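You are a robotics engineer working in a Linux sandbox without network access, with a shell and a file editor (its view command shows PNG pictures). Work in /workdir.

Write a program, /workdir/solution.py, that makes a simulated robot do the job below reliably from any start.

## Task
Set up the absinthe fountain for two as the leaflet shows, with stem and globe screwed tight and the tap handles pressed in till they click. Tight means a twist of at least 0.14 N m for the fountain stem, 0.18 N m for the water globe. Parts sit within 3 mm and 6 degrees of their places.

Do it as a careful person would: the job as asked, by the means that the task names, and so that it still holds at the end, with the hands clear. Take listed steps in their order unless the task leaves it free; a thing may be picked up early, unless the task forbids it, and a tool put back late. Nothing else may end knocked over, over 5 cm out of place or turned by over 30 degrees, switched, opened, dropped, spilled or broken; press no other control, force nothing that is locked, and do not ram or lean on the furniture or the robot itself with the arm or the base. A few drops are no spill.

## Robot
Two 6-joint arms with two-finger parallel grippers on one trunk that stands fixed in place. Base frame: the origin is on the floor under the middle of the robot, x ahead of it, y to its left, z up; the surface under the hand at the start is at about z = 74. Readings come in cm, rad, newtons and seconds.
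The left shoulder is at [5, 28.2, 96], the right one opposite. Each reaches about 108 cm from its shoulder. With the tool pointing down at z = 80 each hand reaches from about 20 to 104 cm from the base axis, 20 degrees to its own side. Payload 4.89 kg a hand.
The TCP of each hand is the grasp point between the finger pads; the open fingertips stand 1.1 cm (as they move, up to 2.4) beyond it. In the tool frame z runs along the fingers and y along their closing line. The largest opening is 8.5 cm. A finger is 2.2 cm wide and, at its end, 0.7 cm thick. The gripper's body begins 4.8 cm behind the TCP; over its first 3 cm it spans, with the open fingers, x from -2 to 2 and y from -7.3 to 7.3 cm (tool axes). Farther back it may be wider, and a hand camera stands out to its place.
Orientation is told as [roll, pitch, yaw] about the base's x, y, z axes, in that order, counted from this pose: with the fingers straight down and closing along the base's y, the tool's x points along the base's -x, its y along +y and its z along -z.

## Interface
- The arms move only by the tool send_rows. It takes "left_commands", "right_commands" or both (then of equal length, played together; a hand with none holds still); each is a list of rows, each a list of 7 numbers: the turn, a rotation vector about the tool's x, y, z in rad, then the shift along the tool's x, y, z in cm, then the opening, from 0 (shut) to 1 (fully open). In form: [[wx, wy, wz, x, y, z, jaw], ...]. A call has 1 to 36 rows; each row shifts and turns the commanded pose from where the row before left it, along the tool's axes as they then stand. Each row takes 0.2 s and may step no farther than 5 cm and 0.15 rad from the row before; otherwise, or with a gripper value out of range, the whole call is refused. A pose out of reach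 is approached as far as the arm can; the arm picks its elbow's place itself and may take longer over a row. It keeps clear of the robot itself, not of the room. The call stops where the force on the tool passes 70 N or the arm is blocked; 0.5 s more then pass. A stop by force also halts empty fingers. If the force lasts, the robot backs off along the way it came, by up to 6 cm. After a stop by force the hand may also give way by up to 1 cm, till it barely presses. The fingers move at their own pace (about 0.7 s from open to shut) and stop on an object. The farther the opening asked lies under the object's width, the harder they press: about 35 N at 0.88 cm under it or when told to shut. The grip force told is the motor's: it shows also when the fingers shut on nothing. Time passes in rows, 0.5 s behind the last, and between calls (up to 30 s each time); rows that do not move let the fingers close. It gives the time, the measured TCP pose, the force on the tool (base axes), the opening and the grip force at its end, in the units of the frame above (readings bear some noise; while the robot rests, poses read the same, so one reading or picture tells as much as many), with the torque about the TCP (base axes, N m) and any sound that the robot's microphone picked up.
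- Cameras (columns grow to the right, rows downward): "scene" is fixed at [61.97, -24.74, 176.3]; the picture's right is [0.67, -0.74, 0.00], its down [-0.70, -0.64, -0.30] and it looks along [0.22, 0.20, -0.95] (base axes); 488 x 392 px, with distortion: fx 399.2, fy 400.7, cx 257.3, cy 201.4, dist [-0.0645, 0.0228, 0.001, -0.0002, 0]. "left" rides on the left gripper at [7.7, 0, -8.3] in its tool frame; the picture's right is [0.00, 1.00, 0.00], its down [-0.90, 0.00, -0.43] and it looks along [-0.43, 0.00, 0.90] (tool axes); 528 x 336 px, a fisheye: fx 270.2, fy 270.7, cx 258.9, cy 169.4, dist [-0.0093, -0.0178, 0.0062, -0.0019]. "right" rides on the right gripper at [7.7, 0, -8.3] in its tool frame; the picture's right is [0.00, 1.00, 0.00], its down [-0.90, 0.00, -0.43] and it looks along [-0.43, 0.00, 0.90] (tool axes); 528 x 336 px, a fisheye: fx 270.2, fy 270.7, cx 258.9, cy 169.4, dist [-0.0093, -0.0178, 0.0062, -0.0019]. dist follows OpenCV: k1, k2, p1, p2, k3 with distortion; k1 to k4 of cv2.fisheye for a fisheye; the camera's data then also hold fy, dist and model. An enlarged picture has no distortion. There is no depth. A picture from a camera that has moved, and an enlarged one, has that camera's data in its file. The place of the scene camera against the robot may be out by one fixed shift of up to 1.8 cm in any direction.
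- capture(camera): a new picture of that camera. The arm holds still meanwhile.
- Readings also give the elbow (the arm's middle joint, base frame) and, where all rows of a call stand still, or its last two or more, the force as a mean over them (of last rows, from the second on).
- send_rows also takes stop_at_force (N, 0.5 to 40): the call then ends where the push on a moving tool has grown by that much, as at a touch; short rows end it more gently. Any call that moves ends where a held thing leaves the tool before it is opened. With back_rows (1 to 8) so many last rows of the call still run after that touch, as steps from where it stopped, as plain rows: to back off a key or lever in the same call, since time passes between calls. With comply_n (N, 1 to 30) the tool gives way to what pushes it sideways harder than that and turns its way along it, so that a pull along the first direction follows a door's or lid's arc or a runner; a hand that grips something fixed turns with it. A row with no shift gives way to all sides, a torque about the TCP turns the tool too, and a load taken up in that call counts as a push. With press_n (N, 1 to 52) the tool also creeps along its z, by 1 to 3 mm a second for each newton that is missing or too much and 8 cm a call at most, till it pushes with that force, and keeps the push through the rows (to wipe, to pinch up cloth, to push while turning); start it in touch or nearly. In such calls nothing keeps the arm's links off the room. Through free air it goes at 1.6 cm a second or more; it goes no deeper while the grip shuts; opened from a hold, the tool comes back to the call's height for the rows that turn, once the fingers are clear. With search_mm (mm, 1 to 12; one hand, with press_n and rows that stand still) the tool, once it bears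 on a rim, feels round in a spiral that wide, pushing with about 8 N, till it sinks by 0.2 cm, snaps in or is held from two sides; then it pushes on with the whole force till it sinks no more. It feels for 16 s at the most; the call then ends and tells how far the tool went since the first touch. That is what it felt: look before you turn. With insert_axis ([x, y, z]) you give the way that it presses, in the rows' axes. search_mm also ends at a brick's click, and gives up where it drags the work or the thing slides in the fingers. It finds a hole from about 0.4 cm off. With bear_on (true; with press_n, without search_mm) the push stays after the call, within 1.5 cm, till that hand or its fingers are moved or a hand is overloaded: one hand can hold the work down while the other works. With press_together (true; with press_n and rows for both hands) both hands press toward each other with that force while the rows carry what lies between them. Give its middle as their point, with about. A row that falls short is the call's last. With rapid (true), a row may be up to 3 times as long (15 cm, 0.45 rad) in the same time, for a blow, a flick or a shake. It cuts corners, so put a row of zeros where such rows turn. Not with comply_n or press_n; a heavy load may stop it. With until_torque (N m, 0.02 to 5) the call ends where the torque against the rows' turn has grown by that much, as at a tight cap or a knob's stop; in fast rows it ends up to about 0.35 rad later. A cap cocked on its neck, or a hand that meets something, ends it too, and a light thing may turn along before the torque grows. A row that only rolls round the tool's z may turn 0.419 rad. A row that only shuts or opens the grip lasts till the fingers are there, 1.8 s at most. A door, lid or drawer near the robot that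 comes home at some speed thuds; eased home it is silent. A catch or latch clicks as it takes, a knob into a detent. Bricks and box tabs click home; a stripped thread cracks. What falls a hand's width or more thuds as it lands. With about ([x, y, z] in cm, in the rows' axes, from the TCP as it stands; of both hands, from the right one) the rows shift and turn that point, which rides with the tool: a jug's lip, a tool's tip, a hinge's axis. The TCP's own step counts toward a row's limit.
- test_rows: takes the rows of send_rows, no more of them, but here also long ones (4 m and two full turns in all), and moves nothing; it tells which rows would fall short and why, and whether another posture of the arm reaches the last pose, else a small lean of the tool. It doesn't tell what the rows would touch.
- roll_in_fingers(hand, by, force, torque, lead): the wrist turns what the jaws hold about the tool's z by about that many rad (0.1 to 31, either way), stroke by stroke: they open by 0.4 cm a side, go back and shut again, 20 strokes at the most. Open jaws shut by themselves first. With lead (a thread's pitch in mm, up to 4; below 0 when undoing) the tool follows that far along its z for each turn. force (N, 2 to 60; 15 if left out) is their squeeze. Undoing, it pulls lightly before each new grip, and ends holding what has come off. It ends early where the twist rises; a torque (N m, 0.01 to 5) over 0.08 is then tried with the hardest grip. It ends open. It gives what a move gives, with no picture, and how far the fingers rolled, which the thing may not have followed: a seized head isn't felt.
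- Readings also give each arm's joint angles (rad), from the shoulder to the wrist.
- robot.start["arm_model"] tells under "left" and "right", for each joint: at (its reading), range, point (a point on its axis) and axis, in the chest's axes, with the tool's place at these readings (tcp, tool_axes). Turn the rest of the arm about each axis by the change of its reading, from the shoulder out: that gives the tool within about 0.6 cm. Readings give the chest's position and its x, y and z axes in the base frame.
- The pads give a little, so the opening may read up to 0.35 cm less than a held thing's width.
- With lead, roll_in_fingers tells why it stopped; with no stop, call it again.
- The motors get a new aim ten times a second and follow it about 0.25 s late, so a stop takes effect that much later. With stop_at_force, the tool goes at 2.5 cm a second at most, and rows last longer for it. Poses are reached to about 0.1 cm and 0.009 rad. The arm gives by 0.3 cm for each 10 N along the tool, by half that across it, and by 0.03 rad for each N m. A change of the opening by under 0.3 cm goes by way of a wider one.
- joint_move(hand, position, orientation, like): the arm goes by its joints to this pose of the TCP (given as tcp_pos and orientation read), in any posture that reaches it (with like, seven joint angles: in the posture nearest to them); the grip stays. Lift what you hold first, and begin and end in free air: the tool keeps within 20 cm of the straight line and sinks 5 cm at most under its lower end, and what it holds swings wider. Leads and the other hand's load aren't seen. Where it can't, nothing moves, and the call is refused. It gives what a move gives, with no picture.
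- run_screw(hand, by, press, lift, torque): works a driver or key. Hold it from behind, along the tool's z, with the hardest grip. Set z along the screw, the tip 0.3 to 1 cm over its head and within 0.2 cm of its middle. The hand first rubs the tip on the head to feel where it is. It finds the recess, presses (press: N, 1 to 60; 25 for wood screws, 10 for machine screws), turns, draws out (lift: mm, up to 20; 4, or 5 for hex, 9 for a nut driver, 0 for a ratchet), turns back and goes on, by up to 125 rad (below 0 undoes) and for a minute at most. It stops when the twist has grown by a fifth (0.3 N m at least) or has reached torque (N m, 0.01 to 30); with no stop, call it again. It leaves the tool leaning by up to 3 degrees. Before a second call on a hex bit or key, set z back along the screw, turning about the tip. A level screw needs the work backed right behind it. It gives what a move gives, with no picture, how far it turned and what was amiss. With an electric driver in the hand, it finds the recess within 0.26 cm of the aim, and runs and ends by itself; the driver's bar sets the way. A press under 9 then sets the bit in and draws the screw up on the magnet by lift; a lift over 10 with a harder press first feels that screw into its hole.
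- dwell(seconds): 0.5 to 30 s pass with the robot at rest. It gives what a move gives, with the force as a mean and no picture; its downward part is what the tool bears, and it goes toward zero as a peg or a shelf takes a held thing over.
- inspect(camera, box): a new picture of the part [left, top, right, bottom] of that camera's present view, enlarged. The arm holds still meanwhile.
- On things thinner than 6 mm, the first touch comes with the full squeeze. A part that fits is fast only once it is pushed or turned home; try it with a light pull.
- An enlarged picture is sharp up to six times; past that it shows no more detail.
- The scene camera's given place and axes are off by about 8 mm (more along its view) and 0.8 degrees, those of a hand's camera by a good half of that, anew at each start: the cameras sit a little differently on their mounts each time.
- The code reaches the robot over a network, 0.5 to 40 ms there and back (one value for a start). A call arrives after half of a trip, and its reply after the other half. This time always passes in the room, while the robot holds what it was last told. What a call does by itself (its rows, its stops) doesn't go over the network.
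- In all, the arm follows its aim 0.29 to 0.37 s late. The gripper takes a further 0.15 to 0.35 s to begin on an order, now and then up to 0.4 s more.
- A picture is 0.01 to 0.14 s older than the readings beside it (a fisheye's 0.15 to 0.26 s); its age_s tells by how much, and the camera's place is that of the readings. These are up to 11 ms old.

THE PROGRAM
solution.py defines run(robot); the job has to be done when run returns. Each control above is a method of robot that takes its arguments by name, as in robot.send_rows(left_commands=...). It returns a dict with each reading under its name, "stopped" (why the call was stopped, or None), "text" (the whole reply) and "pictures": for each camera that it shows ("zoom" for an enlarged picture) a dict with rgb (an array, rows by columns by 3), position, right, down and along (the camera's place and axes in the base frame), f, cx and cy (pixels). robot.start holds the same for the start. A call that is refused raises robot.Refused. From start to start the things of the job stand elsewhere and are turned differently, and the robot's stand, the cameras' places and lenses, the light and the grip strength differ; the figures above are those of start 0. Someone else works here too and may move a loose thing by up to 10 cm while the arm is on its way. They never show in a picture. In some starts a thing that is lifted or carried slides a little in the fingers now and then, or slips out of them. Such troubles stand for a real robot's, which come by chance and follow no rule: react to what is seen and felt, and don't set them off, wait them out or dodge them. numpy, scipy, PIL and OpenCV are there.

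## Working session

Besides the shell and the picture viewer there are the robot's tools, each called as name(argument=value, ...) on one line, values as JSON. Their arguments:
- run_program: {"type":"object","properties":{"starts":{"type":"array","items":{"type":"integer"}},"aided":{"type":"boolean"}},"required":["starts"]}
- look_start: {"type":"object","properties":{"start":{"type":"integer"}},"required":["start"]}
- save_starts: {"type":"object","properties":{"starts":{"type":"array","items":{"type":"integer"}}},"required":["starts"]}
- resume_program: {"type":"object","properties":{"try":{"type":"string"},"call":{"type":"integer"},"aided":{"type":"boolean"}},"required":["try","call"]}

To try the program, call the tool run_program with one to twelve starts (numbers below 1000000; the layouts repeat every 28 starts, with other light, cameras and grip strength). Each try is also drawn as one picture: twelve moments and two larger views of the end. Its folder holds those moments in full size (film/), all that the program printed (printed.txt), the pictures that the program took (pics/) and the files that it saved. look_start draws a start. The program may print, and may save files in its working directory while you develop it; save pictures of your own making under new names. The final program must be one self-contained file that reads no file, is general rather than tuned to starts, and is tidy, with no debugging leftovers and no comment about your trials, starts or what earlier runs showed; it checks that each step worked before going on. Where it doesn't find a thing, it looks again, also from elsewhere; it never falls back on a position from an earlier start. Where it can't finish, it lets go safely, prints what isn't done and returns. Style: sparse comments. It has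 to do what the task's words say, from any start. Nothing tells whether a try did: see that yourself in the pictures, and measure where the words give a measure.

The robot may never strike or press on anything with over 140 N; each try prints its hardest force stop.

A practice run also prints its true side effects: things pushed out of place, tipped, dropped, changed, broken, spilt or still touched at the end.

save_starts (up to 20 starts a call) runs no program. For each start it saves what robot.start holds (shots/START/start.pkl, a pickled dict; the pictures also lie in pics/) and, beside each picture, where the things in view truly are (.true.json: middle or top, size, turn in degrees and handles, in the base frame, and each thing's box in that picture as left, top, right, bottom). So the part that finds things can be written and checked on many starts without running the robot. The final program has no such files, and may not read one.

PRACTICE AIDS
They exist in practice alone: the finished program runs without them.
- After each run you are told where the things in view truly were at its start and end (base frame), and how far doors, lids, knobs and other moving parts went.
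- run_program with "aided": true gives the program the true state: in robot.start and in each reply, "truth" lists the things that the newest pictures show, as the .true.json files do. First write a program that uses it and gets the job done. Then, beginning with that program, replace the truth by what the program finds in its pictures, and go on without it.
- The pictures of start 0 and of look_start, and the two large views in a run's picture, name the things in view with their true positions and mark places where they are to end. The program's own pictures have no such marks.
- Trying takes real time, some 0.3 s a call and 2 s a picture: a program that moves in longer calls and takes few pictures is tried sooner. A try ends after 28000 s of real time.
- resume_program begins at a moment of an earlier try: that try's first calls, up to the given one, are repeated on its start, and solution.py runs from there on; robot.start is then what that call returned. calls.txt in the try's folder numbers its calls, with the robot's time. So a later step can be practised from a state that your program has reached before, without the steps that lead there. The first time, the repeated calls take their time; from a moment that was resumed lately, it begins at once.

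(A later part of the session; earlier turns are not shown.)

```bash
cd /workdir; cat src/i_plan.py
```

```text
# ---------------------------------------------------------------- choosing grips

class Hold:
    """Where the pads take a thing: the contact's place and width, and how far past it the pads end.
    down: the pitch along which that is measured; flush: the pads are first lowered onto what it lies on;
    rough: the width is only a bound; frame: the axes, within the thing's own, in which all this is given."""

    def __init__(self, z, width, reach, x=0.0, azimuths=(0,), pitches=(0, 12, *range(22, 87, 8)), squeeze=1.0,
                 play=1.0, liked=35, merit=0.0, down=0, flush=False, rough=False, frame=pose()):
        self.point, self.width, self.flush, self.rough = apply(frame, (x, 0, z)), width, flush, rough
        self.shut, self.open = 0 if rough else max(width - squeeze, 0), min(width + 2 * play, FULL_OPENING)
        self.least = 0.3 if rough else max(self.shut + 0.14, width - 0.45)
        tip = fingertip(width)
        pad = np.mgrid[-1.1:1.1:23j, 0:0:1j, tip - 3.75:tip:76j].reshape(3, -1).T
        self.grips = []
        for azimuth, pitch, roll in itertools.product(azimuths, pitches, (0, math.pi)):
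            R = tool_axes(rad(azimuth), rad(pitch), roll)
            depth = pad @ R.T @ tool_axes(rad(azimuth), rad(down))[:, 2]
            contact = pad[np.abs(depth.max() - depth - reach) < 0.05].mean(0)
            self.grips.append((self, frame @ pose((x, 0, z) - R @ contact, R), merit - 0.02 * abs(pitch - liked)))


HOLDS = {
    "stem": [Hold(13.2, 2.3, 1.6, play=1.3)],
    "bar": [Hold(1.25, 3.6, 1.0, azimuths=range(-36, 37, 18), play=0.8)],
    "handle": [Hold(3.1, 0.6, 0.85, play=0.9, liked=25, merit=0.5), Hold(3.1, 2.54, 0.85, azimuths=(90,), play=0.7)],
    "globe": [Hold(12.6, 5.8, 1.0, pitches=range(14, 105, 8), play=1.35)],
    "basket": [Hold(3.5, 5.8, 0.75, squeeze=0.6, liked=20)],
    "lid": [Hold(3.15, 1.8, 0.95, squeeze=0.7, play=0.8, liked=25)],
    "glass": [Hold(10.2, 5.7, 1.3, squeeze=0.6, play=1.4, liked=50)],
    "spoon": [Hold(0.1, 0.95, 0.8, x=2.4, azimuths=(0, 180), play=0.7, merit=0.3),
              Hold(0.1, 3.4, 0.8, x=-6.3, play=0.6),
              Hold(0.25, 0.95, 0.1, x=2.4, azimuths=(0, 180), play=0.7, merit=-3, flush=True),
              Hold(0.25, 3.4, 0.1, x=-5.6, play=0.6, merit=-3, flush=True)],
    "sugar": [Hold(0.95, 1.6, 0.7, squeeze=0.4, play=0.7)],
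}
# Further holds for a part that lies on its side.
FALLEN_HOLDS = {
    "bar": [Hold(0, 1.0, 0.7, x=3.4, azimuths=(0, 180), pitches=(0, 12, 24), play=0.8, liked=0,
                 frame=pose((0, 0, 1.32), rot([a, 0, 0]))) for a in (math.pi / 2, -math.pi / 2)],
    "handle": [Hold(3.0, 2.54, 0.35, azimuths=(90,), pitches=range(60, 115, 9), down=106, play=0.7),
               Hold(3.1, 0.6, 0.85, pitches=range(32, 100, 9), down=68, play=0.9)],
    "globe": [Hold(0.85, 3.2, 0.9, pitches=range(94, 150, 9), down=180, liked=110, merit=-3)],
}
# Heights over a part's place: where it starts to enter, and where it is let go.
ENTRY = {"stem": HUB_STUD, "bar": STEM_STUD, "handle": PIN, "globe": STEM_STUD - BAR_Z, "basket": BASKET_DEPTH,
         "lid": LID_PLUG}
RELEASE = {"basket": 0.45, "spoon": 0.08, "sugar": 0.08}
LIFT, HOVER = 2.5, 1.5
# The twist that counts as tight, and that aimed at: more on the stem, or it would turn on with the globe.
TWIST = {"stem": (0.14, 0.33), "globe": (0.18, 0.255)}
TURN = math.pi / 12


def grips_on(thing):
    holds = HOLDS[thing.kind] + (FALLEN_HOLDS.get(thing.kind, []) if thing.lies() else [])
    return [grip for hold in holds for grip in hold.grips]


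def rough_holds(thing, whim):
    """Holds from above across a part, however it lies; the narrowest and most central ones first."""
    skin, azimuths = thing.skin(), np.radians(np.arange(0, 180, 1.5))
    centre, across = skin.mean(0), arm_plane(azimuths)[1]
    spans = across @ (skin - centre).T
    widths, rng = np.ptp(spans, axis=1), np.random.default_rng(round(100 * whim))
    ways = itertools.product(np.roll(range(len(widths)), -widths.argmin())[::10], (0, 0.27, -0.27))
    for k, aside in sorted(ways, key=lambda way: widths[way[0]] + 8 * abs(way[1]) + whim * rng.normal()):
        frame = inv(thing.T) @ pose(centre + across[k] * (spans[k].max() - widths[k] / 2), rot_z(azimuths[k]))
        reach = min(centre[2] - skin[:, 2].min() - 0.15, 1.3)
        if widths[k] < 6.5 and reach > 0.4:
            yield Hold(0, widths[k], reach + fingertip(widths[k]) - fingertip(0.7 * widths[k]),
                       aside * thing.shape.radius, (0, 180), range(5, 76, 10), play=0.5, rough=True, frame=frame)


def lift_of(thing):
    """A long thing that lies sags between the pads, and is lifted higher."""
    return 7.0 if thing.lies() and thing.kind in TWIST else LIFT


def alike(T, shape):
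    """The poses in which the shape looks as it does at T."""
    count = shape.turns or 24
    return np.array([T @ pose(R=rot_z(2 * math.pi * k / count)) for k in range(count)])


def aligned(T, reference, shape):
    """Of the poses that look like T, the one nearest the reference."""
    a = yaw_of(inv(T) @ reference)
    return T @ pose(R=rot_z(a - wrap(a, 2 * math.pi / shape.turns) if shape.turns else a))


def room_along(world, hand, poses, ways, opening, near, skip=()):
    """The slack at five points of straight ways that start at the poses; negative where the arm cannot follow."""
    T = np.repeat(poses[:, None], 5, 1)
    T[..., :3, 3] += np.reshape(ways, (-1, 1, 3)) * vec(0, 0.15, 0.35, 0.6, 1)[:, None]
    q = joints_for(hand, T).reshape(len(poses), 5, 6)
    free = (joint_room(q).min(1) > 0.02 + 0.15 * world.margin) & (np.abs(np.diff(q, axis=1)).max((1, 2)) < 0.5)
    room = np.full((len(poses), 5), -99.0)
    for k in np.array_split(np.flatnonzero(free), 1 + free.sum() // 60) if free.any() else ():
        room[k] = world.slack(hand, q[k].reshape(-1, 6), opening, skip, near=near).reshape(-1, 5)
    return room


def ways_out(world, hand, tools, opening, near):
    """For tool poses at a thing: the best way to draw the open fingers off it, and the slack on that way."""
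    back, each = -tools[:, :3, 2], np.arange(len(tools))
    ways = 7 * unit([back, back + UP, back * [1, 1, 0] + 0.25 * UP])
    rooms = np.array([room_along(world, hand, tools, way, opening, near) for way in ways])
    best = (rooms[..., 1:].min(-1) + vec(0.1, 0, 0)[:, None]).argmax(0)
    return ways[best, each], rooms[best, each].min(-1)


class Stances:
    """For each hand, grip and like pose of a thing: how good the arm's stance is, and its way out."""

    def __init__(self, world, thing, T, rise, grips=None):
        self.grips = grips or grips_on(thing)
        self.merits = np.array([[merit] for _, _, merit in self.grips])
        self.poses, self.rise = alike(T, thing.shape), rise
        self.tools = np.array([self.poses @ G for _, G, _ in self.grips])
        self.score = np.full((2, *self.tools.shape[:2]), -np.inf)
        self.way_out = np.zeros((*self.score.shape, 3))
        actual, thing.T = thing.T, T
        near, holds = world.touching(thing), dict.fromkeys(hold for hold, _, _ in self.grips)
        for (h, hand), hold in itertools.product(enumerate(HANDS), holds):
            q = joints_for(hand, self.tools).reshape(*self.tools.shape[:2], 6)
            usable = joint_room(q) > 0.04 + 0.2 * world.margin
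            g, k = np.nonzero(usable & np.array([[grip[0] is hold] for grip in self.grips]))
            held = room_along(world, hand, self.tools[g, k], rise * UP, hold.width, near, [thing]).min(1)
            g, k, held = (a[held > world.margin] for a in (g, k, held))
            self.way_out[h, g, k], room = ways_out(world, hand, self.tools[g, k], hold.open, near)
            room = np.minimum(held, room)
            ease = np.minimum(room, 2) + 2 * np.minimum(joint_room(q[g, k]), 0.55)
            self.score[h, g, k] = np.where(room > world.margin, ease, -np.inf)
        thing.T = actual

    def any(self):
        return np.isfinite(self.score).any()

    def arcs(self):
        """For a round thing: over how many turns, clockwise from each, the grip stays good."""
        good = np.isfinite(self.score)
        return np.cumprod([np.roll(good, n, -1) for n in range(1, 10)], 0).sum(0) * good

    def worth(self, twisting):
        worth, arcs = self.score + self.merits, self.arcs()
        return np.where((arcs >= 3) & (self.merits > -2), worth + 0.45 * arcs, -np.inf) if twisting else worth

    def rule_out(self, h, g, k):
        """Drops a stance and those close to it."""
        self.score[h, np.einsum("gkij,ij->gk", self.tools[..., :3, :3], self.tools[g, k, :3, :3]) > 2.8] = -np.inf


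class Plan:
    """One grip (the thing's pose in the tool frame) from the thing's pose at the start to a goal."""

    def __init__(self, thing, start, end, h, g, j, k):
        self.thing, self.hand, self.hold, self.grip = thing, HANDS[h], start.grips[g][0], inv(start.grips[g][1])
        self.start, self.goal, self.way_in, self.final = start.poses[j], end.poses[k], start.way_out[h, g, j], False


def best_plan(world, thing, start, end, whim, twisting=False):
    """The best grip that suits both ends and has free ways. whim: how much chance may add to a grip's worth."""
    luck = whim * np.random.default_rng(round(100 * whim)).normal(size=(*start.score.shape[:2], 1))
    for _ in range(8):
        total = end.worth(twisting) + luck + (0 if end is start else start.score.max(-1, keepdims=True))
        if not np.isfinite(total.max()):
            break
        h, g, k = np.unravel_index(total.argmax(), total.shape)
        j = k if end is start else start.score[h, g].argmax()
        plan = Plan(thing, start, end, h, g, j, k)
        hand, grasp, load = plan.hand, start.tools[g, j], apply(plan.grip, thing.shape.skin)
        lifted, arrival = shifted(grasp, start.rise * UP), shifted(end.tools[g, k], end.rise * UP)
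        if world.route(hand, world.arms[hand].T, shifted(grasp, plan.way_in), plan.hold.open) is None:
            start.rule_out(h, g, j)
        elif end is not start and world.route(hand, lifted, arrival, plan.hold.width, load, [thing]) is None:
            end.rule_out(h, g, k)
        else:
            return plan
    return None


def free_spots(world, thing, count):
    """Places on the table with room round them, between the arms and near the thing."""
    cells = table_cells(world, 3) + TABLE_Z * UP
    others = [t for t in world.standing() if t is not thing]
    gap = world.distance(cells + UP, np.full(len(cells), 15.0), others, floor=False)
    gap = np.minimum(gap, world.from_rim(cells)) - np.ptp(thing.shape.box[:, 0]) / 2
    merit = np.minimum(gap, 6) - 0.08 * np.linalg.norm(cells[:, :2] - (62, 0), axis=1)
    merit = np.where(gap > 1.5, merit - 0.03 * np.linalg.norm(cells - thing.middle(), axis=1), -np.inf)
    for _ in range(count):
        if np.isfinite(merit.max()):
            spot = cells[merit.argmax()]
            merit[np.linalg.norm(cells - spot, axis=1) < 13] = -np.inf
            yield spot


def plan_aside(world, thing, start, onward, whim, later, height=0.0):
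    """A grip that stands the thing on a free spot, from which one of the onward grips can take it later."""
    for spot in free_spots(world, thing, 4) if start.any() else ():
        for first in range(0, 24 // len(start.poses), 2):
            T = pose(spot, rot_z(first * TURN))
            if np.isfinite(Stances(later, thing, T, LIFT).score + onward).any():
                end = Stances(world, thing, shifted(T, height * UP), LIFT, start.grips)
                plan = best_plan(world, thing, start, end, whim)
                if plan is not None:
                    return plan
    return None


def plan_nearer(world, thing, start, whim):
    """A grip that lays a lying thing down as it is, but on a free spot and with its top toward a hand."""
    foot = vec(*thing.middle()[:2], thing.skin()[:, 2].min())
    hands = [hand for hand, score in zip(HANDS, start.score) if np.isfinite(score).any()]
    for spot, lean, hand in itertools.product(free_spots(world, thing, 4), (math.pi, 2.2, -2.2, 1.4, -1.4, 0), hands):
        way = spot - arm_foot(hand)
        turn = math.atan2(way[1], way[0]) + lean - math.atan2(thing.T[1, 2], thing.T[0, 2])
        T = shifted(turned(thing.T, turn * UP, foot), spot - foot)
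        plan = best_plan(world, thing, start, Stances(world, thing, T, LIFT, start.grips), whim)
        if plan is not None:
            return plan
    return None


def plan_rough(world, thing, whim):
    """A rough grip that takes a fallen part to a free spot, and stands it up there if it has to stand."""
    for hold in rough_holds(thing, whim):
        start, plan = Stances(world, thing, thing.T, lift_of(thing), hold.grips), None
        for height in () if thing.lies() and thing.kind in FALLEN_HOLDS else (0.0, 0.8):
            plan = plan or plan_aside(world, thing, start, 0, whim, world, height)
        if plan is None and thing.lies():
            plan = plan_nearer(world, thing, start, whim)
        if plan is not None:
            return plan
    return None


def plan_move(world, thing, goal, whim=0.0):
    """A grip that takes the thing to its goal, or else to a spot from which another grip does."""
    twisting = thing.kind in TWIST
    start = Stances(world, thing, thing.T, lift_of(thing))
    end = Stances(world, thing, shifted(goal, RELEASE.get(thing.kind, 0) * UP), ENTRY.get(thing.kind, 0) + HOVER)
    plan = best_plan(world, thing, start, end, whim, twisting)
    if plan is not None:
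        plan.final = True
    elif start.any() and np.isfinite(end.worth(twisting)).any():
        plan = plan_aside(world, thing, start, end.worth(twisting).max(-1, keepdims=True), whim, world)
        if plan is None and thing.lies():
            plan = plan_nearer(world, thing, start, whim)
    return plan


def plan_again(world, thing, whim):
    """A grip on a part that sits on its place."""
    stances = Stances(world, thing, thing.T, 0.0)
    return best_plan(world, thing, stances, stances, whim, thing.kind in TWIST)


def best_turn(world, arm, goal, rise):
    """Of the poses that look like the goal, the one to which the hand best brings its load as it sits."""
    stances = Stances(world, arm.load, goal, rise, [(arm.plan.hold, inv(arm.grip), 0.0)])
    worth = (stances.score + 0.2 * stances.arcs())[HANDS.index(arm.hand), 0]
    if not np.isfinite(worth).any():
        raise Trouble(f"the {arm.load.kind} cannot be put down as it sits in the fingers")
    return stances.poses[np.argmax(worth - [0.5 * angle_between(T, arm.T) for T in stances.tools[0]])]


def free_arc(world, arm, axis):
    """How far the hand can turn its load clockwise about an upright axis, with the fingers shut or open."""
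    poses = np.array([turned(arm.T, -k * TURN * UP, axis) for k in range(10)])
    near, hold = world.touching(arm.load), arm.plan.hold
    free = np.r_[True, np.abs(np.diff(joints_for(arm.hand, poses), axis=0)).max(1) < 0.7]
    for opening in (hold.width, hold.open):
        free &= room_along(world, arm.hand, poses, -0.6 * UP, opening, near, [arm.load]).min(1) > world.margin / 2
    return TURN * np.cumprod(free[1:]).sum()
```

```bash
cd /workdir; cat src/j_hands.py
```

```text
# ---------------------------------------------------------------- taking, placing and fastening

IN_FINGERS = vec(0.4, 0.06, 0.4, 0.025, 0.12, 0.025)
IN_PLACE = vec(0.3, 0.3, 0.06, 0.004, 0.004, 0.02)
GIVE = 0.02
LEAD = 0.125 / (2 * math.pi)
# How far over its place a part may stop and yet have entered.
ENTERED = {"stem": 0.88, "bar": 0.35, "handle": 1.1, "globe": 0.8, "basket": 1.2, "lid": 0.3}
PECKS = [0 * UP] + [r * heading(a + 2 * r) for r in (0.1, 0.2, 0.3) for a in np.arange(5) * 0.8 * math.pi]


def take(rig, plan):
    world, hand, thing = rig.world, plan.hand, plan.thing
    arm = rig.arms[hand]
    arm.opening, arm.plan = plan.hold.open, plan
    planned = plan.start @ inv(plan.grip)
    rig.travel(hand, shifted(planned, plan.way_in))
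    if measure(world, [rig.zoom(hand, thing.skin())], thing, freedom_of(thing)) < FAINT:
        raise Lost(thing, "is no longer where it was seen")
    plan.start = aligned(thing.T, plan.start, thing.shape)
    grasp = plan.start @ inv(plan.grip)
    if norm(grasp[:3, 3] - planned[:3, 3]) > 1:
        raise Trouble(f"the {thing.kind} has been shifted")
    if rig.line(hand, shifted(grasp, 0.05 * plan.way_in), 0.5, stop_at_force=4):
        rig.line(hand, shifted(grasp, plan.way_in))
        raise Trouble(f"the fingers met something on their way to the {thing.kind}")
    rig.settle(hand, apply(plan.grip, plan.hold.point), apply(plan.start, plan.hold.point), 0.09)
    if plan.hold.flush:
        lower(rig, hand, 0.6, 1.5)
    close_on(rig, plan)


def close_on(rig, plan):
    arm, thing, hold = rig.arms[plan.hand], plan.thing, plan.hold
    rig.jaws(plan.hand, hold.shut)
    if not hold.least < arm.width < hold.width + 0.35:
        let_go(rig, plan)
        raise Lost(thing, "was not between the fingers as planned")
    grip = inv(arm.T) @ aligned(thing.T, arm.T @ plan.grip, thing.shape)
    arm.load, arm.grip = thing, shifted(grip, vec(0, -apply(grip, hold.point)[1], 0))
    arm.swing = 0.4 if lift_of(thing) > LIFT else 0.0


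def release(rig, plan):
    arm = rig.arms[plan.hand]
    arm.load = None
    if arm.opening != plan.hold.open:
        rig.jaws(plan.hand, plan.hold.open)
        arm.aim = arm.T


def let_go(rig, plan):
    world, hand = rig.world, plan.hand
    arm = rig.arms[hand]
    release(rig, plan)
    way = ways_out(world, hand, arm.T[None], arm.opening, world.touching(plan.thing))[0][0]
    if rig.shift(hand, way, 0.5, stop_at_force=2.5):
        rig.jaws(hand, min(arm.opening + 1, FULL_OPENING))
        rig.shift(hand, way + 2 * UP, 0.5, stop_at_force=5)


def lift(rig, plan):
    if rig.shift(plan.hand, lift_of(plan.thing) * UP, 0.4, stop_at_force=12):
        raise Trouble(f"the {plan.thing.kind} does not come away")


def watch(rig, hand, target, skip):
    """Takes a hand to where its camera sees a point from the side of the other hand's camera."""
    eye = (rig.arms[other(hand)].T @ MOUNT)[None, :3, 3]
    return any(vantage(rig, rig.world.but(arms_apart=apart), hand, target, (24, 32, 42, 54, 68), 0.35, eye, skip)
               for apart in (7, 3))


def close_ups(rig, thing, support):
    near = [] if support is None else support.skin()
    near = [p for p in near if norm(p - thing.middle()) < thing.shape.radius + 7]
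    return [rig.zoom(hand, np.vstack([thing.skin(), *near])) for hand in HANDS]


def measure_support(world, views, support):
    before = support.T
    share = measure(world, views, support, IN_PLACE, widest=0.2)
    if support.kind == "base":
        carry_along(world, before)
    if share < FAINT:
        raise Lost(support, "is no longer at its place")


def measure_load(rig, hand, support):
    """Finds how the held thing sits in the fingers, and where the thing under it stands."""
    arm = rig.arms[hand]
    thing, views = arm.load, close_ups(rig, arm.load, support)
    frame = arm.T @ pose(arm.pinch())
    step = 0.4 / max(norm(thing.middle() - frame[:3, 3]), 1)
    share = measure(rig.world, views, thing, IN_FINGERS, frame, swings=np.arange(step, 0.25 + arm.swing, step))
    if share > FAINT:
        arm.grip, arm.swing = inv(arm.T) @ thing.T, 0.0
    elif support is not None:
        raise Trouble(f"the {thing.kind} does not show as it should in the fingers")
    if support is not None:
        measure_support(rig.world, views, support)


def carry(rig, hand, goal, height, support=None):
    """Takes the load to a height over a goal and looks at it there; again, if it has pivoted on the way."""
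    arm = rig.arms[hand]
    for _ in range(3):
        grip = arm.grip
        rig.travel(hand, shifted(goal @ inv(grip), height * UP))
        watch(rig, other(hand), goal[:3, 3] + height * UP, [support])
        measure_load(rig, hand, support)
        if angle_between(grip, arm.grip) < 0.14:
            break
        go_home(rig, [other(hand)])
        goal = best_turn(rig.world.but(margin=0.15), arm, goal, height)


def hold_over(rig, hand, goal, height):
    arm = rig.arms[hand]
    thing = arm.load
    T = shifted(aligned(goal, thing.T, thing.shape), height * UP)
    if rig.line(hand, shifted(T @ inv(arm.grip), arm.aim[:3, 3] - arm.T[:3, 3]), 0.5, stop_at_force=5):
        raise Trouble(f"the {thing.kind} met something over its place")
    point = 0 * UP if thing.kind in ENTRY else thing.shape.middle
    rig.settle(hand, apply(arm.grip, point), apply(T, point), 0.05)


def offset(thing, goal):
    return thing.middle() - apply(goal, thing.shape.middle)


def lower(rig, hand, depth, force):
    count, aim = max(1, math.ceil(depth / 0.09)), rig.arms[hand].aim
    way = [shifted(aim, -UP * depth * k / count) for k in range(1, count + 1)]
    return rig.follow({hand: way}, stop_at_force=force)


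def give(arm, push=None):
    """The shift that relieves the hand of sideways force and, if asked, leaves it pushing down with that force."""
    excess, z = arm.force * [1, 1, 0] if push is None else arm.force - push * UP, arm.T[:3, 2]
    return GIVE * (0.6 * excess + (excess @ z) * z)


def bed(rig, hand, goal):
    """Lowers the held part till it bears on something or hangs where it is let go; returns its height over goal."""
    arm = rig.arms[hand]
    thing, left = arm.load, np.inf
    floor = RELEASE.get(thing.kind, -0.3)
    for _ in range(6):
        stopped = lower(rig, hand, offset(thing, goal)[2] - floor, 3)
        before, left = left, offset(thing, goal)[2]
        if not stopped or before - left < 0.08 or left < max(floor, 0) + 0.12:
            break
        rig.follow({hand: [shifted(arm.aim, give(arm) + 0.05 * UP)]})
    return left


def insert(rig, hand, place):
    """Feels round for the stud or the hole."""
    kind, entry = place.kind, ENTRY[place.kind]
    for n, peck in enumerate(PECKS):
        if n % 5 == 1:
            measure_load(rig, hand, place.on.thing)
        hold_over(rig, hand, shifted(place.goal(), peck), entry + 0.35)
        left = bed(rig, hand, place.goal())
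        if left < ENTERED[kind]:
            return
        rig.shift(hand, (entry + 0.45 - min(left, entry + 0.2)) * UP, 0.3)
    raise Trouble(f"the {kind} does not go down onto its place")


def lay(rig, hand, place):
    """Lowers the part, and does so again with an allowance where the hand strays on its way down."""
    thing, allowance = rig.arms[hand].load, 0 * UP
    for n in range(4):
        hold_over(rig, hand, shifted(place.goal(), allowance), 0.35)
        if bed(rig, hand, place.goal()) > 0.35:
            raise Trouble(f"the {thing.kind} does not go down onto its place")
        stray = offset(thing, place.goal()) * [1, 1, 0]
        if norm(stray) < 0.08 + 0.03 * n:
            break
        allowance = allowance - 0.6 * stray


def put(rig, plan, place):
    hand, thing, entry = plan.hand, plan.thing, ENTRY.get(place.kind, 0)
    goal = aligned(place.goal(), plan.goal, thing.shape)
    carry(rig, hand, goal, entry + HOVER + RELEASE.get(thing.kind, 0), place.on.thing)
    hold_over(rig, hand, place.goal(), entry + 0.6)
    measure_load(rig, hand, place.on.thing)
    (insert if entry else lay)(rig, hand, place)


def set_down(rig, plan, goal):
    hand, thing = plan.hand, plan.thing
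    if norm(offset(thing, goal)[:2]) > 0.5 or angle_between(aligned(goal, thing.T, thing.shape), thing.T) > 0.1:
        go_home(rig, [other(hand)])
        carry(rig, hand, goal, LIFT)
        hold_over(rig, hand, goal, 1.4)
    lower(rig, hand, offset(thing, goal)[2] + 0.4, 2.5)
    let_go(rig, plan)


def put_aside(rig, plan):
    """Stands the held thing on a free spot or puts it back; failing both, lowers it where it is."""
    arm, thing = rig.arms[plan.hand], plan.thing
    goals = [pose(spot, rot_z(yaw_of(plan.start))) for spot in free_spots(rig.world, thing, 3)]
    goals.insert(len(goals) if thing.kind in TWIST or tilt_of(plan.start) > 0.3 else 0, plan.start)
    go_home(rig, [other(plan.hand)])
    for goal in goals:
        try:
            return set_down(rig, plan, goal if goal is plan.start else best_turn(rig.world, arm, goal, LIFT))
        except Trouble:
            if arm.load is None:
                raise
    lower(rig, plan.hand, thing.skin()[:, 2].min() - TABLE_Z + 0.5, 2.5)
    let_go(rig, plan)


def tighten(rig, plan, axis, arc, twists):
    """Turns on by small steps, bearing down so that the base stays, and notes the twists that it meets."""
    arm, first = rig.arms[plan.hand], len(twists)
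    for _ in range(round(arc / 0.035)):
        rig.follow({plan.hand: [turned(shifted(arm.aim, give(arm, 9)), -0.035 * UP, axis)]}, still=0)
        twists.append(arm.torque[2] + np.cross(arm.T[:3, 3] - axis, arm.force)[2] / 100)
        if is_tight(plan.thing, twists) or (len(twists) > first + 3 and max(twists[-4:]) < 0.07):
            break


def is_tight(thing, twists):
    least, wanted = TWIST[thing.kind]
    return max(twists) > wanted or sum(twist > 1.25 * least for twist in twists) > 12


def screw(rig, plan, goal, least_arc):
    """Turns the part clockwise, stroke by stroke, following its thread down. Returns whether it got tight:
    with less room than least_arc it is only started on its thread."""
    hand, thing = plan.hand, plan.thing
    arm = rig.arms[hand]
    first, pinch, sink = arm.T, arm.pinch(), max(offset(thing, goal)[2], 0)
    arc, skew, twists = free_arc(rig.world, arm, apply(first, pinch)), 0 * UP, [0.0]
    for _ in range(math.ceil(50 / arc) if arc else 0):
        start, seated = shifted(arm.aim, give(arm)), twists[-1] > 0.12
        axis, drop = apply(start, pinch), min(LEAD * arc, sink) * UP
        if not seated:
            way = [shifted(turned(start, -s * arc * UP, axis), s * (skew - drop)) for s in eased(arc, 0.085, 0.02)]
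            seated = rig.follow({hand: way}, until_torque=0.11)
        if seated:
            tighten(rig, plan, apply(arm.T, pinch), arc - yaw_of(first @ inv(arm.T)), twists)
        else:
            skew = skew + give(arm)
        if is_tight(thing, twists) or arc < least_arc:
            return is_tight(thing, twists)
        release(rig, plan)
        turn = yaw_of(first @ inv(arm.T))
        first, sink = shifted(first, -min(LEAD * turn, sink) * UP), max(sink - LEAD * turn, 0)
        axis = apply(first, pinch)
        rig.follow({hand: [turned(first, (s - 1) * turn * UP, axis) for s in eased(turn, 0.14, 0.05)]})
        rig.settle(hand, pinch, axis, 0.12, 2)
        close_on(rig, plan)
    return False


def press(rig, plan):
    """Pushes the handle down till it clicks; a fresh grip frees one that is held askew."""
    arm = rig.arms[plan.hand]
    for n in range(3):
        if n and not rig.latched:
            close_on(rig, plan)
        for push in (6, 8, 10, 10 + 6 * n, 10 + 6 * n):
            if not rig.latched:
                rig.follow({plan.hand: [shifted(arm.aim, give(arm, push))]}, still=3)
        release(rig, plan)
```

```bash
cd /workdir; cat src/k_job.py; cat tools/fake.py; cat tools/dropplan.py
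```

```text
# ---------------------------------------------------------------- the job

FASTENED = ("stem", "handle", "globe")
LAID_ON = ("basket", "lid", "spoon", "sugar")
# The globe drags the bar clockwise as it gets tight, so the bar is set ahead by this much.
BAR_LEAD = rad(0.7)


class Place:
    """Where the leaflet puts a part: the place that it rests on, and its pose on that.
    leniency: from 0 to 3, how much of the tolerance may be used up."""

    def __init__(self, kind, on, x, y, z, yaw=0.0):
        self.kind, self.on, self.local = kind, on, pose((x, y, z), rot_z(yaw))
        self.thing, self.fast, self.done, self.leniency = None, False, False, 0

    def empty(self):
        if self.thing is not None:
            self.thing.placed = False
        self.thing, self.fast, self.done = None, False, False

    def drawn(self):
        return self.thing.T if self.on is None else self.on.drawn() @ self.local

    def goal(self):
        drawn, support = self.drawn(), self.on.thing
        carried = aligned(support.T, self.on.drawn(), support.shape) @ self.local
        if self.kind == "handle":
            return carried
        return shifted(drawn, (carried[:3, 3] - drawn[:3, 3]) * (1 if self.kind in ENTRY else vec(0.5, 0.5, 1)))

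    def miss(self):
        """How far the part is from its place: the shift of its middle, and the turn."""
        shape, goal = self.thing.shape, self.goal()
        T = aligned(self.thing.T, goal, shape)
        return apply(T, shape.middle) - apply(goal, shape.middle), rotvec(T[:3, :3] @ goal[:3, :3].T)

    def entered(self):
        shift = self.miss()[0]
        return self.kind in (*FASTENED, "bar") and norm(shift[:2]) < 0.6 and shift[2] < ENTERED[self.kind]

    def met(self):
        shift, turn = self.miss()
        if self.kind in ENTRY:
            near = norm(shift * vec(0.4, 0.4, 0.8)) < 0.2 + 0.03 * self.leniency
        else:
            near = norm(shift * vec(1, 1, 0.6)) < 0.16 + 0.04 * self.leniency
        tilt = 4 + 0.5 * self.leniency
        yaw = {"bar": 1.6 + 1.2 * self.leniency, "handle": 5.5}.get(self.kind, tilt)
        return near and abs(turn[2]) < rad(yaw) and norm(turn[:2]) < rad(tilt)


def leaflet_places(base):
    root = Place("base", None, 0, 0, 0)
    root.thing = base
    ends = sorted((1, -1), key=lambda end: -apply(base.T, (end, 0, 0))[0])
    stem = Place("stem", root, 0, 0, HUB_Z)
    bar = Place("bar", stem, 0, 0, STEM_Z, BAR_LEAD)
    handles = [Place("handle", bar, end * SOCKET_X, 0, BAR_Z - PIN) for end in ends]
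    globe = Place("globe", bar, 0, 0, BAR_Z)
    basket = Place("basket", globe, 0, 0, GLOBE_Z - BASKET_DEPTH)
    lid = Place("lid", basket, 0, 0, BASKET_Z - LID_PLUG)
    glasses = [Place("glass", root, end * COASTER_X, 0, COASTER_Z) for end in ends]
    spoons = [Place("spoon", glass, 0, -SPOON_OFFSET, GLASS_Z, -math.pi / 2) for glass in glasses]
    sugars = [Place("sugar", spoon, -SPOON_OFFSET, 0, SPOON_Z) for spoon in spoons]
    return [stem, bar, *handles, globe, basket, lid, *glasses, *spoons, *sugars]


def loose_parts(world, place):
    parts = [t for t in world.all(place.kind) if not t.placed]
    return sorted(parts, key=lambda t: norm(t.middle() - place.drawn()[:3, 3]))


def any_of(plans):
    return next(filter(None, plans), None)


def first_plan(world, things, goal, whim=0.0, margins=MARGINS):
    """A plan for one of the things; with less room to spare where there is no other."""
    return any_of(plan_move(world.but(margin=margin), thing, goal, whim) for margin in margins for thing in things)


def trapped_parts(world, places):
    """The loose parts that the growing fountain will shut in, each with the world as it will then be."""
    ahead, trapped = world.copy(), {}
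    for n, place in enumerate(p for p in places if p.thing is None):
        plan = first_plan(ahead, loose_parts(ahead, place), place.drawn(), margins=MARGINS[:1]) if n else None
        thing = loose_parts(ahead, place)[0] if plan is None else plan.thing
        if n and plan is None:
            trapped[world.things[ahead.things.index(thing)]] = ahead.copy()
        thing.T, thing.placed = place.drawn(), True
    return trapped


class Job:
    def __init__(self, robot):
        self.world = World()
        self.rig = Rig(robot, self.world)
        self.places, self.trapped, self.reviews = [], None, 0

    def undone(self):
        return [place for place in self.places if not place.done]

    def stack_on(self, place):
        """The places whose parts lie loose on this one, from the bottom up."""
        above = [p for p in self.places if p.on is place and p.thing is not None and p.kind in LAID_ON]
        return above and above + self.stack_on(above[0])

    def free_hands(self):
        """A part that is on its place stays there; any other is put aside."""
        for arm in self.world.arms.values():
            if arm.load is not None:
                (let_go if arm.load.placed else put_aside)(self.rig, arm.plan)
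        go_home(self.rig)

    def doubt(self, thing):
        """A part on the fountain is to be looked at again; a loose one is searched for, as is what lay on it."""
        places = [place for place in self.places if place.thing is thing]
        for place in places:
            place.done = False
        if not thing.placed and thing.kind != "base":
            stack = [above for place in places for above in self.stack_on(place)]
            for gone in [thing] + [above.thing for above in stack]:
                self.world.things.remove(gone)
                self.world.missing.append((gone.kind, gone.middle()))
            for place in places + stack:
                place.empty()

    def check(self, place):
        """Measures a part on its place against what it rests on; returns whether it shows there."""
        world, thing, support = self.world, place.thing, place.on.thing
        views = close_ups(self.rig, thing, support)
        measure_support(world, views, support)
        if thing.kind in TWIST:
            thing.T = shifted(place.goal(), np.clip(offset(thing, place.goal())[2], 0, 0.6) * UP)
        freedom = vec(0.3, 0.3, 0.3, 0.03, 0.03, 0.15) if thing.kind in ENTRY else vec(0.3, 0.3, 0.05, 0.01, 0.01, 0.15)
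        share = measure(world, views, thing, freedom, widest=0.25)
        place.done = share > FAINT and place.met() and (place.fast or thing.kind not in FASTENED)
        if place.done and thing.kind in ENTRY:
            thing.T = turned(place.goal(), place.miss()[1] * UP * (thing.shape.turns > 0), place.goal()[:3, 3])
            for above in self.places:
                if above.on is place and above.done:
                    above.thing.T = above.goal()
        return share > FAINT

    def look_again(self, place):
        rig, thing, skip = self.rig, place.thing, [place.thing, place.on.thing]
        hands = sorted(HANDS, key=lambda hand: norm(arm_foot(hand) - thing.middle()))
        for (first, second), dip in ((hands, 0.6), (hands[::-1], 0.3)):
            vantage(rig, self.world, first, thing.middle(), (26, 34, 44), dip, skip=skip)
            watch(rig, second, thing.middle(), skip)
            shows = self.check(place)
            go_home(rig)
            if shows:
                return
        place.done = thing.placed = place.fast
        if not place.fast:
            raise Lost(thing, "is no longer at its place")

    def review(self):
        """With the hands clear, sees from afar whether the parts are still right; if not, they get a closer look."""
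        self.free_hands()
        self.reviews += 1
        for place in self.places:
            poses = [thing.T for thing in self.world.things]
            with contextlib.suppress(Lost):
                place.done, place.leniency = False, 3
                self.check(place)
            for thing, T in zip(self.world.things, poses):
                thing.T = T

    def fasten(self, plan, place, least_arc):
        rig, thing = self.rig, plan.thing
        place.thing, thing.placed = thing, True
        if thing.kind in TWIST:
            go_home(rig, [other(plan.hand)])
            place.fast = screw(rig, plan, place.goal(), least_arc)
        elif thing.kind == "handle":
            press(rig, plan)
            place.fast = rig.latched
        let_go(rig, plan)
        if thing.kind not in TWIST:
            thing.T = aligned(place.goal(), thing.T, thing.shape)
            self.check(place)
        if thing.kind in (*LAID_ON, "globe"):
            place.on.leniency = 3
        if thing.kind == "globe" or (thing.kind in ("handle", "spoon", "sugar") and not place.on.met()):
            place.on.done = False

    def mend(self, place, whim):
        """Grips a part that sits on its place once more, turns it right and fastens it."""
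        rig, thing = self.rig, place.thing
        plan = any_of(plan_again(self.world.but(margin=margin), thing, whim) for margin in MARGINS)
        if plan is None:
            raise Trouble(f"no hand can get at the {thing.kind}")
        rig.latched, place.fast = place.fast, False
        take(rig, plan)
        if thing.shape.turns:
            turn = -place.miss()[1] * UP
            rig.line(plan.hand, turned(rig.arms[plan.hand].aim, turn, thing.middle()), 0.3, until_torque=0.12)
            watch(rig, other(plan.hand), thing.middle(), [place.on.thing])
        self.fasten(plan, place, 0.0)

    def install(self, place, whim):
        rig, things = self.rig, [place.thing] if place.thing else loose_parts(self.world, place)
        rough = (plan_rough(self.world.but(margin=margin), thing, whim) for margin in MARGINS for thing in things)
        plan = first_plan(self.world, things, place.goal(), whim) or any_of(rough)
        if plan is None:
            raise Lost(things[0], "cannot be taken to its place as it was seen")
        take(rig, plan)
        thing = plan.thing
        place.empty()
        rig.latched = False
        lift(rig, plan)
        if not plan.final:
            set_down(rig, plan, plan.goal)
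            go_home(rig)
            if plan.hold.rough:
                self.doubt(thing)
            return
        try:
            put(rig, plan, place)
        except Lost as lost:
            if lost.thing is thing and norm(offset(thing, place.goal())[:2]) < 1:
                place.thing, thing.placed, thing.T = thing, True, aligned(place.goal(), thing.T, thing.shape)
                place.fast = rig.latched
            raise
        self.fasten(plan, place, rad(80))

    def move_aside(self, thing, later, whim):
        """Stands a part on a spot where a hand will get at it in the later world; returns whether it could."""
        for margin in MARGINS:
            world = self.world.but(margin=margin)
            plan = plan_aside(world, thing, Stances(world, thing, thing.T, lift_of(thing)), 0, whim, later)
            if plan is not None:
                take(self.rig, plan)
                for place in self.places:
                    if place.thing is thing:
                        place.empty()
                lift(self.rig, plan)
                set_down(self.rig, plan, plan.goal)
                return True
        return False

    def rescue(self, whim):
        """Moves a part out from behind the fountain while a hand still gets there; returns whether it did."""
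        if self.trapped is None:
            self.trapped = trapped_parts(self.world, self.places)
        for thing, later in list(self.trapped.items()):
            if not thing.placed and self.move_aside(thing, later, whim):
                del self.trapped[thing]
                return True
        return False

    def correct(self, place, whim):
        """Puts right a part that is on its place, but not as it should be."""
        stack = self.stack_on(place)
        if place.entered():
            self.mend(place, whim)
        elif not stack:
            self.install(place, whim)
        elif not self.move_aside(stack[-1].thing, self.world, whim):
            raise Trouble(f"the {stack[-1].kind} cannot be taken off")

    def take_stock(self):
        rig, world = self.rig, self.world
        wide = [rig.capture(hand) for hand in HANDS]
        check_base(rig, wide)
        for thing in list(world.things):
            if thing.kind in RESTS and thing.kind not in FURNITURE and not thing.placed and is_gone(thing, wide):
                self.doubt(thing)
        while world.missing:
            world.things.append(search(rig, *world.missing[-1]))
            world.missing.pop()
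            self.trapped = None

    def advance(self, whim):
        """Does what comes next, going by the state that things are in."""
        self.free_hands()
        self.take_stock()
        place = self.undone()[0]
        if place.thing is not None:
            self.look_again(place)
            if not place.done:
                place.leniency = min(place.leniency + 1, 3)
                self.correct(place, whim)
        elif not self.rescue(whim):
            self.install(place, whim)
        if not self.undone() and not self.reviews:
            self.review()


def run(robot):
    job, goes, troubles = Job(robot), collections.Counter(), collections.Counter()
    faults = Trouble, robot.Refused, ValueError, IndexError, cv2.error
    try:
        survey(job.rig)
    except faults as fault:
        print(f"Nothing is done: {fault}")
        return
    job.places = leaflet_places(job.world.one("base"))
    while job.undone() and goes[job.undone()[0]] < 14:
        place = job.undone()[0]
        goes[place] += 1
        try:
            job.advance(0.4 * troubles[place])
        except faults as fault:
            print(f"At the {place.kind}: {fault}")
            troubles[place] += 1
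            if isinstance(fault, Lost):
                job.doubt(fault.thing)
    try:
        job.free_hands()
    except faults as fault:
        print(f"The hands are not clear: {fault}")
    left = ", ".join(place.kind for place in job.undone())
    print(f"Not done: {left}" if left else "The fountain is set up.")
"""Offline check of the job's logic: kinematic robot, oracle vision. usage: fake.py [-v] [-d] starts..."""
exec(open('/workdir/tools/pl1.py').read().split("if __name__")[0])
import traceback,os
WORLDS=pickle.load(open('/workdir/tools/worlds.pk','rb'))
def truth_world(n):
    w=World(); w.table=WORLDS[n][0]; w.things=[Thing(k,T) for k,T in WORLDS[n][1]]
    for h,a in w.arms.items(): a.T=a.aim=home(h)
    return w
VERB='-v' in sys.argv; DIST='-d' in sys.argv
class Fake:
    class Refused(Exception): pass
    def __init__(s,n):
        s.w=truth_world(n); s.start=pickle.load(open(f'/workdir/shots/{n}/start.pkl','rb')); s.rng=np.random.default_rng(n); s.t=0; s.calls=0; s.pics=0
        s.places=leaflet_places(s.w.one('base')); s.hold={h:None for h in HANDS}; s.cmd={h:home(h) for h in HANDS}; s.F={h:0 for h in HANDS}; s.tq={h:0 for h in HANDS}
        for t in s.w.things: t.turn=0; t.clicked=False; t.rest=t.T.copy()
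        s.start={**s.start,**s.reply(None,'')}; s.hits=set(); s.slips=set()
    def reply(s,stopped,text):
        r=dict(stopped=stopped,text=text,time=s.t)
        for h,a in s.w.arms.items():
            r[h+'_tcp_pos']=a.T[:3,3].tolist(); r[h+'_orientation']=Rotation.from_matrix(a.T[:3,:3]@TOOL_DOWN.T).as_euler('xyz').tolist()
            r[h+'_ft_force']=[0,0,s.F[h]]; r[h+'_ft_torque']=[0,0,s.tq[h]]; r[h+'_gripper_width']=a.width
        return r
    def seat(s,t):
        for p in s.places:
            if p.kind==t.kind and norm((t.middle()-apply(p.drawn(),t.shape.middle))[:2])<0.35:
                z=p.drawn()[2,3]
                if t.kind in TWIST: z+=max(0,0.5-LEAD*t.turn)
                if t.kind=='handle' and not t.clicked: z+=0.3
                return z-t.T[2,3],p
        if norm((t.middle()-apply(t.rest,t.shape.middle))[:2])<0.4: return t.rest[2,3]-t.T[2,3],None
        return TABLE_Z-t.skin()[:,2].min(),None
    def grab(s,h,jaw):
        a=s.w.arms[h]
        if s.hold[h] is not None:
            if jaw>a.width: t=s.hold[h]; t.T=shifted(t.T,s.seat(t)[0]*UP); s.hold[h]=a.load=None; a.width=jaw; s.F[h]=s.tq[h]=0; s.cmd[h]=a.T
            return
        if jaw<a.width-0.01:
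            tip=fingertip(max(jaw,0.1)); G=np.mgrid[-1.1:1.1:9j,-a.width/2:a.width/2:0.04,tip-3.75:tip:31j].reshape(3,-1).T
            for t in s.w.things:
                if norm(t.middle()-a.T[:3,3])<t.shape.radius+4:
                    y=G[t.distance(apply(a.T,G),0.1)<0.02,1]
                    if len(y) and np.ptp(y)>jaw:
                        s.hold[h]=a.load=t; a.width=np.ptp(y); a.grip=shifted(inv(a.T)@t.T,vec(0,-(y.min()+y.max())/2,0)); return
        a.width=jaw
    def send_rows(s,left_commands=None,right_commands=None,stop_at_force=None,until_torque=None):
        s.calls+=1; stopped=None; text=''; C={h:c for h,c in (('left',left_commands),('right',right_commands)) if c}
        n=len(next(iter(C.values()))); assert 1<=n<=36 and all(len(c)==n for c in C.values()); assert stop_at_force is None or .5<=stop_at_force<=40
        for k in range(n):
            s.t+=0.2
            for h,c in C.items():
                r=vec(*c[k]); a=s.w.arms[h]; assert np.isfinite(r).all() and 0<=r[6]<=1
                if norm(r[:3])>0.15 or norm(r[3:6])>5: print('  REFUSED',norm(r[:3]),norm(r[3:6])); raise s.Refused('row too long')
                before=s.cmd[h]; T=s.cmd[h]=before@pose(r[3:6],rot(r[:3])); t=s.hold[h]; q=joints_for(h,T)
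                if joint_room(q)[0]<0: print('  OUT OF REACH',h,T[:3,3],q); s.cmd[h]=before; stopped='blocked'; break
                a.T=T
                if t is not None:
                    t.T=T@a.grip; deep,p=s.seat(t); s.F[h]=0
                    if p and t.kind in TWIST and deep>-0.3:
                        t.turn+=yaw_of(before@inv(T)); s.tq[h]=max(0,t.turn-0.5/LEAD)*0.65; deep=s.seat(t)[0]
                        if until_torque and s.tq[h]>until_torque+0.05: stopped='torque'
                    if deep>0:
                        a.T=shifted(T,deep*UP); t.T=a.T@a.grip; s.F[h]=deep/0.025
                        if stop_at_force and s.F[h]>stop_at_force: stopped='force'; s.F[h]=0
                        if t.kind=='handle' and p and s.F[h]>3 and not t.clicked: t.clicked=True; text='heard: snap'
                    if DIST and t not in s.slips and not p and -deep>2 and s.rng.random()<0.02:
                        s.slips.add(t); s.hold[h]=a.load=None; a.width=r[6]*8.5; stopped='left the tool'
                        rests=RESTS[t.kind][2]+RESTS[t.kind][1][-1:]; tx,ty,z=rests[s.rng.integers(len(rests))]; z=74
                        s.drop(t,pose(R=rot_z(s.rng.uniform(0,6.3)))@resting(t.shape,(rad(tx),rad(ty),0),z),'slip')
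                s.grab(h,r[6]*8.5)
                if norm(r[:6])>0:
                    B=gripper_balls(a.width); P=np.vstack([apply(a.T,B[:,:3]),arm_at(h,q)[1][0]]); rr=np.r_[B[:,3],ARM_RADII]
                    for u in s.w.things:
                        if u is not s.hold[h] and (h,u) not in s.hits and (d:=(u.distance(P,rr)-rr).min())<-0.05: s.hits.add((h,u)); print('  HIT',h,u.kind,round(d,2),'call',s.calls,TAG[0])
                    if (P[:,2]-rr).min()<73.97: print('  HIT table',TAG[0])
            if stopped: break
        if stopped:
            for h in C: s.cmd[h]=s.w.arms[h].T
        s.t+=0.5+(0.7 if n==1 else 0)
        return s.reply(stopped,text)
    def drop(s,t,T0,why):
        for r in np.r_[np.full(30,10),np.full(100,30)]:
            c=t.middle()*[1,1,0]+s.rng.uniform(3,r)*heading(s.rng.uniform(0,6.3)); T=shifted(T0,c); P=apply(T,t.shape.skin)
            if s.w.from_rim(P).min()>2 and s.w.distance(P,np.full(len(P),3.),[u for u in s.w.things if u is not t],False).min()>2: t.T=t.rest=T; print('  *',why,t.kind,c[:2].round(),f'tilt {math.degrees(tilt_of(T)):.0f}'); return
    def capture(s,camera): s.pics+=1; return dict(pictures={camera:s.start['pictures'][camera].copy()})
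    def inspect(s,camera,box): s.pics+=1; return dict(pictures={'zoom':s.start['pictures'][camera].copy()})
TAG=['']
def fit(world,views,thing,freedom,widest,frame=None):
    c=[u for u in R.w.things if u.kind==thing.kind]; u=min(c,key=lambda u:norm(u.middle()-thing.middle()))
    if norm(u.middle()-thing.middle())>0.7 or abs(tilt_of(u.T)-tilt_of(thing.T))>0.3: return 0.1
    thing.T=aligned(u.T,thing.T,u.shape); return 0.55
def find(world,views,kind,step,rests,count,centre=None,reach=0.,yaws=None):
    return [(0.5,Thing(kind,u.T)) for u in R.w.all(kind) if norm((u.middle()-centre)[:2])<reach and all(norm(u.middle()-t.middle())>1 for t in world.all(kind))]
def is_gone(thing,views): return min(norm(u.middle()-thing.middle()) for u in R.w.all(thing.kind))>3
_arc=free_arc
def free_arc(*a):
    r=_arc(*a); LINE.append(f'a{math.degrees(r):.0f}'); return r
def survey(rig):
    rig.world.table=R.w.table
    for k in RESTS:
        while k not in FURNITURE and len(R.w.all(k))<(2 if k in PAIRS else 1):
            t=Thing(k,pose((70,0,74))); t.turn=0; t.clicked=False; R.w.things.append(t); R.drop(t,resting(t.shape),'added')
    rig.world.things=[Thing(t.kind,t.T) for t in R.w.things]
_take=take
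def take(rig,p):
    G=inv(p.grip); k=p.thing.kind
    LINE.append(f"{k[:3]}:{p.hand[0].upper()}{math.degrees(math.acos(-G[2,2])):.0f}{'f' if G[2,0]>1e-3 else ''}"+(f'h{n}' if (n:=(HOLDS[k]+FALLEN_HOLDS.get(k,[])).index(p.hold)) else '')+('' if p.final else '>'))
    u=min(R.w.all(k),key=lambda u:norm(u.middle()-p.thing.middle()))
    if DIST and R.rng.random()<0.15 and not p.thing.placed: R.drop(u,shifted(resting(u.shape,rotvec(u.T[:3,:3])),0*UP),'moved')
    return _take(rig,p)
def traced(name):
    f=globals()[name]
    def g(*a,**k):
        TAG[0]=name; t0=time.process_time(); r=f(*a,**k); CPU[name]+=time.process_time()-t0
        if VERB: print('   ',name,f'{R.t:.0f}s cpu {time.process_time()-t0:.1f}',r if name=='vantage' else '')
        if name=='vantage' and not r: LINE.append('(blind)')
        return r
    globals()[name]=g
for _n in ('take','put','set_down','screw','press','vantage','let_go','search','trapped_parts','plan_move','go_home'): traced(_n)
for n in [int(a) for a in sys.argv[1:] if a[0]!='-']:
    R=Fake(n); LINE=[]; CPU=collections.Counter(); t0=time.process_time(); print(f'== {n}',flush=True)
    try: run(R)
    except Exception: traceback.print_exc()
    off=[p.kind for p in R.places if min(norm(t.middle()-apply(p.drawn(),t.shape.middle)) for t in R.w.all(p.kind))>0.3]
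    print(' ',' '.join(LINE)); print(f'  sim {R.t:.0f}s calls {R.calls} pics {R.pics} cpu {time.process_time()-t0:.0f}s',{k:round(v) for k,v in CPU.items() if v>5},'OFF' if off else 'OK',off or '',flush=True)
"""Offline: drop a part at random near its way and see whether a chain of plans gets it to its place. usage: kind n [seed]"""
exec(open('/workdir/tools/dev.py').read())
WORLDS=pickle.load(open('/workdir/tools/worlds.pk','rb'))
def truth_world(n):
    w=World(); w.table=WORLDS[n][0]; w.things=[Thing(k,T) for k,T in WORLDS[n][1]]
    for h,a in w.arms.items(): a.T=a.aim=home(h)
    return w
def scene(kind,rng,rest=None):
    while True:
        n=int(rng.integers(20)); w=truth_world(n); places=leaflet_places(w.one('base'))
        ks=[i for i,p in enumerate(places) if p.kind==kind]; k=ks[rng.integers(len(ks))]
        try:
            for p in places[:k]:
                t=loose_parts(w,p)[0]; t.T=p.drawn(); t.placed=True; p.thing=t
            t=loose_parts(w,places[k])[0]
        except IndexError: continue
        goal=places[k].drawn(); rests=RESTS[kind][2] or RESTS[kind][1][-2:]
        if kind in('bar','basket','lid','glass') and rng.random()<0.4: rests=[STANDS]
        tx,ty,_=rest or rests[rng.integers(len(rests))]
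        for _ in range(50):
            s=rng.random(); c=(s*goal[:3,3]+(1-s)*t.middle()+rng.normal(0,4,3))*[1,1,0]
            c=on_floors(w,c[None])[0]
            T=shifted(pose(R=rot_z(rng.uniform(0,6.3)))@resting(t.shape,(rad(tx),rad(ty),0)),c); P=apply(T,t.shape.skin)
            if w.from_rim(P).min()>1 and w.distance(P,np.full(len(P),3.),[u for u in w.things if u is not t],False).min()>-0.03:
                t.T=T; return n,w,t,goal
def chain(w,t,goal):
    out=[]
    for _ in range(4):
        p=first_plan(w,[t],goal) or any_of(plan_rough(w.but(margin=m),t,0) for m in MARGINS)
        if p is None: return out+['NONE']
        G=p.start@inv(p.grip)
        out.append(f"{p.hand[0].upper()}{math.degrees(math.acos(-G[2,2])):.0f}{'rough%.1f'%p.hold.width if p.hold.rough else ''}"+('' if p.final else f'>{math.degrees(tilt_of(p.goal)):.0f}'))
        if p.final: return out
        t.T=shifted(p.goal,(74-apply(p.goal,t.shape.skin)[:,2].min())*UP)
    return out+['LOOP']
def top(w,t,r=9,res=0.03):
    c=t.middle(); im=Image.new('RGB',(int(2*r/res),)*2,'white'); d=ImageDraw.Draw(im)
    px=lambda P:np.c_[r-(P[:,1]-c[1]),r-(P[:,0]-c[0])]/res
    for u in sorted(w.things,key=lambda u:u is t):
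        for s in u.shape.skins:
            P=apply(u.T,s); h=cv2.convexHull(px(P).astype(np.float32))[:,0]
            d.polygon([tuple(p) for p in h.tolist()],outline='red' if u is t else 'blue' if P[:,2].min()<80 else 'gray')
    return im
if __name__=='__main__':
    kind,count=sys.argv[1],int(sys.argv[2]); s0=int(sys.argv[3]) if len(sys.argv)>3 else 0
    for seed in range(s0,s0+count):
        n,w,t,goal=scene(kind,np.random.default_rng(seed)); t0=time.process_time()
        rel=apply(inv(w.one('base').T),t.middle()); info=f'{kind} seed {seed} layout {n} at {t.middle().round(1)} rel {rel.round(1)} tilt {math.degrees(tilt_of(t.T)):.0f}'
        print(info,' '.join(chain(w,t,goal)),f'{time.process_time()-t0:.0f}s',flush=True)
```

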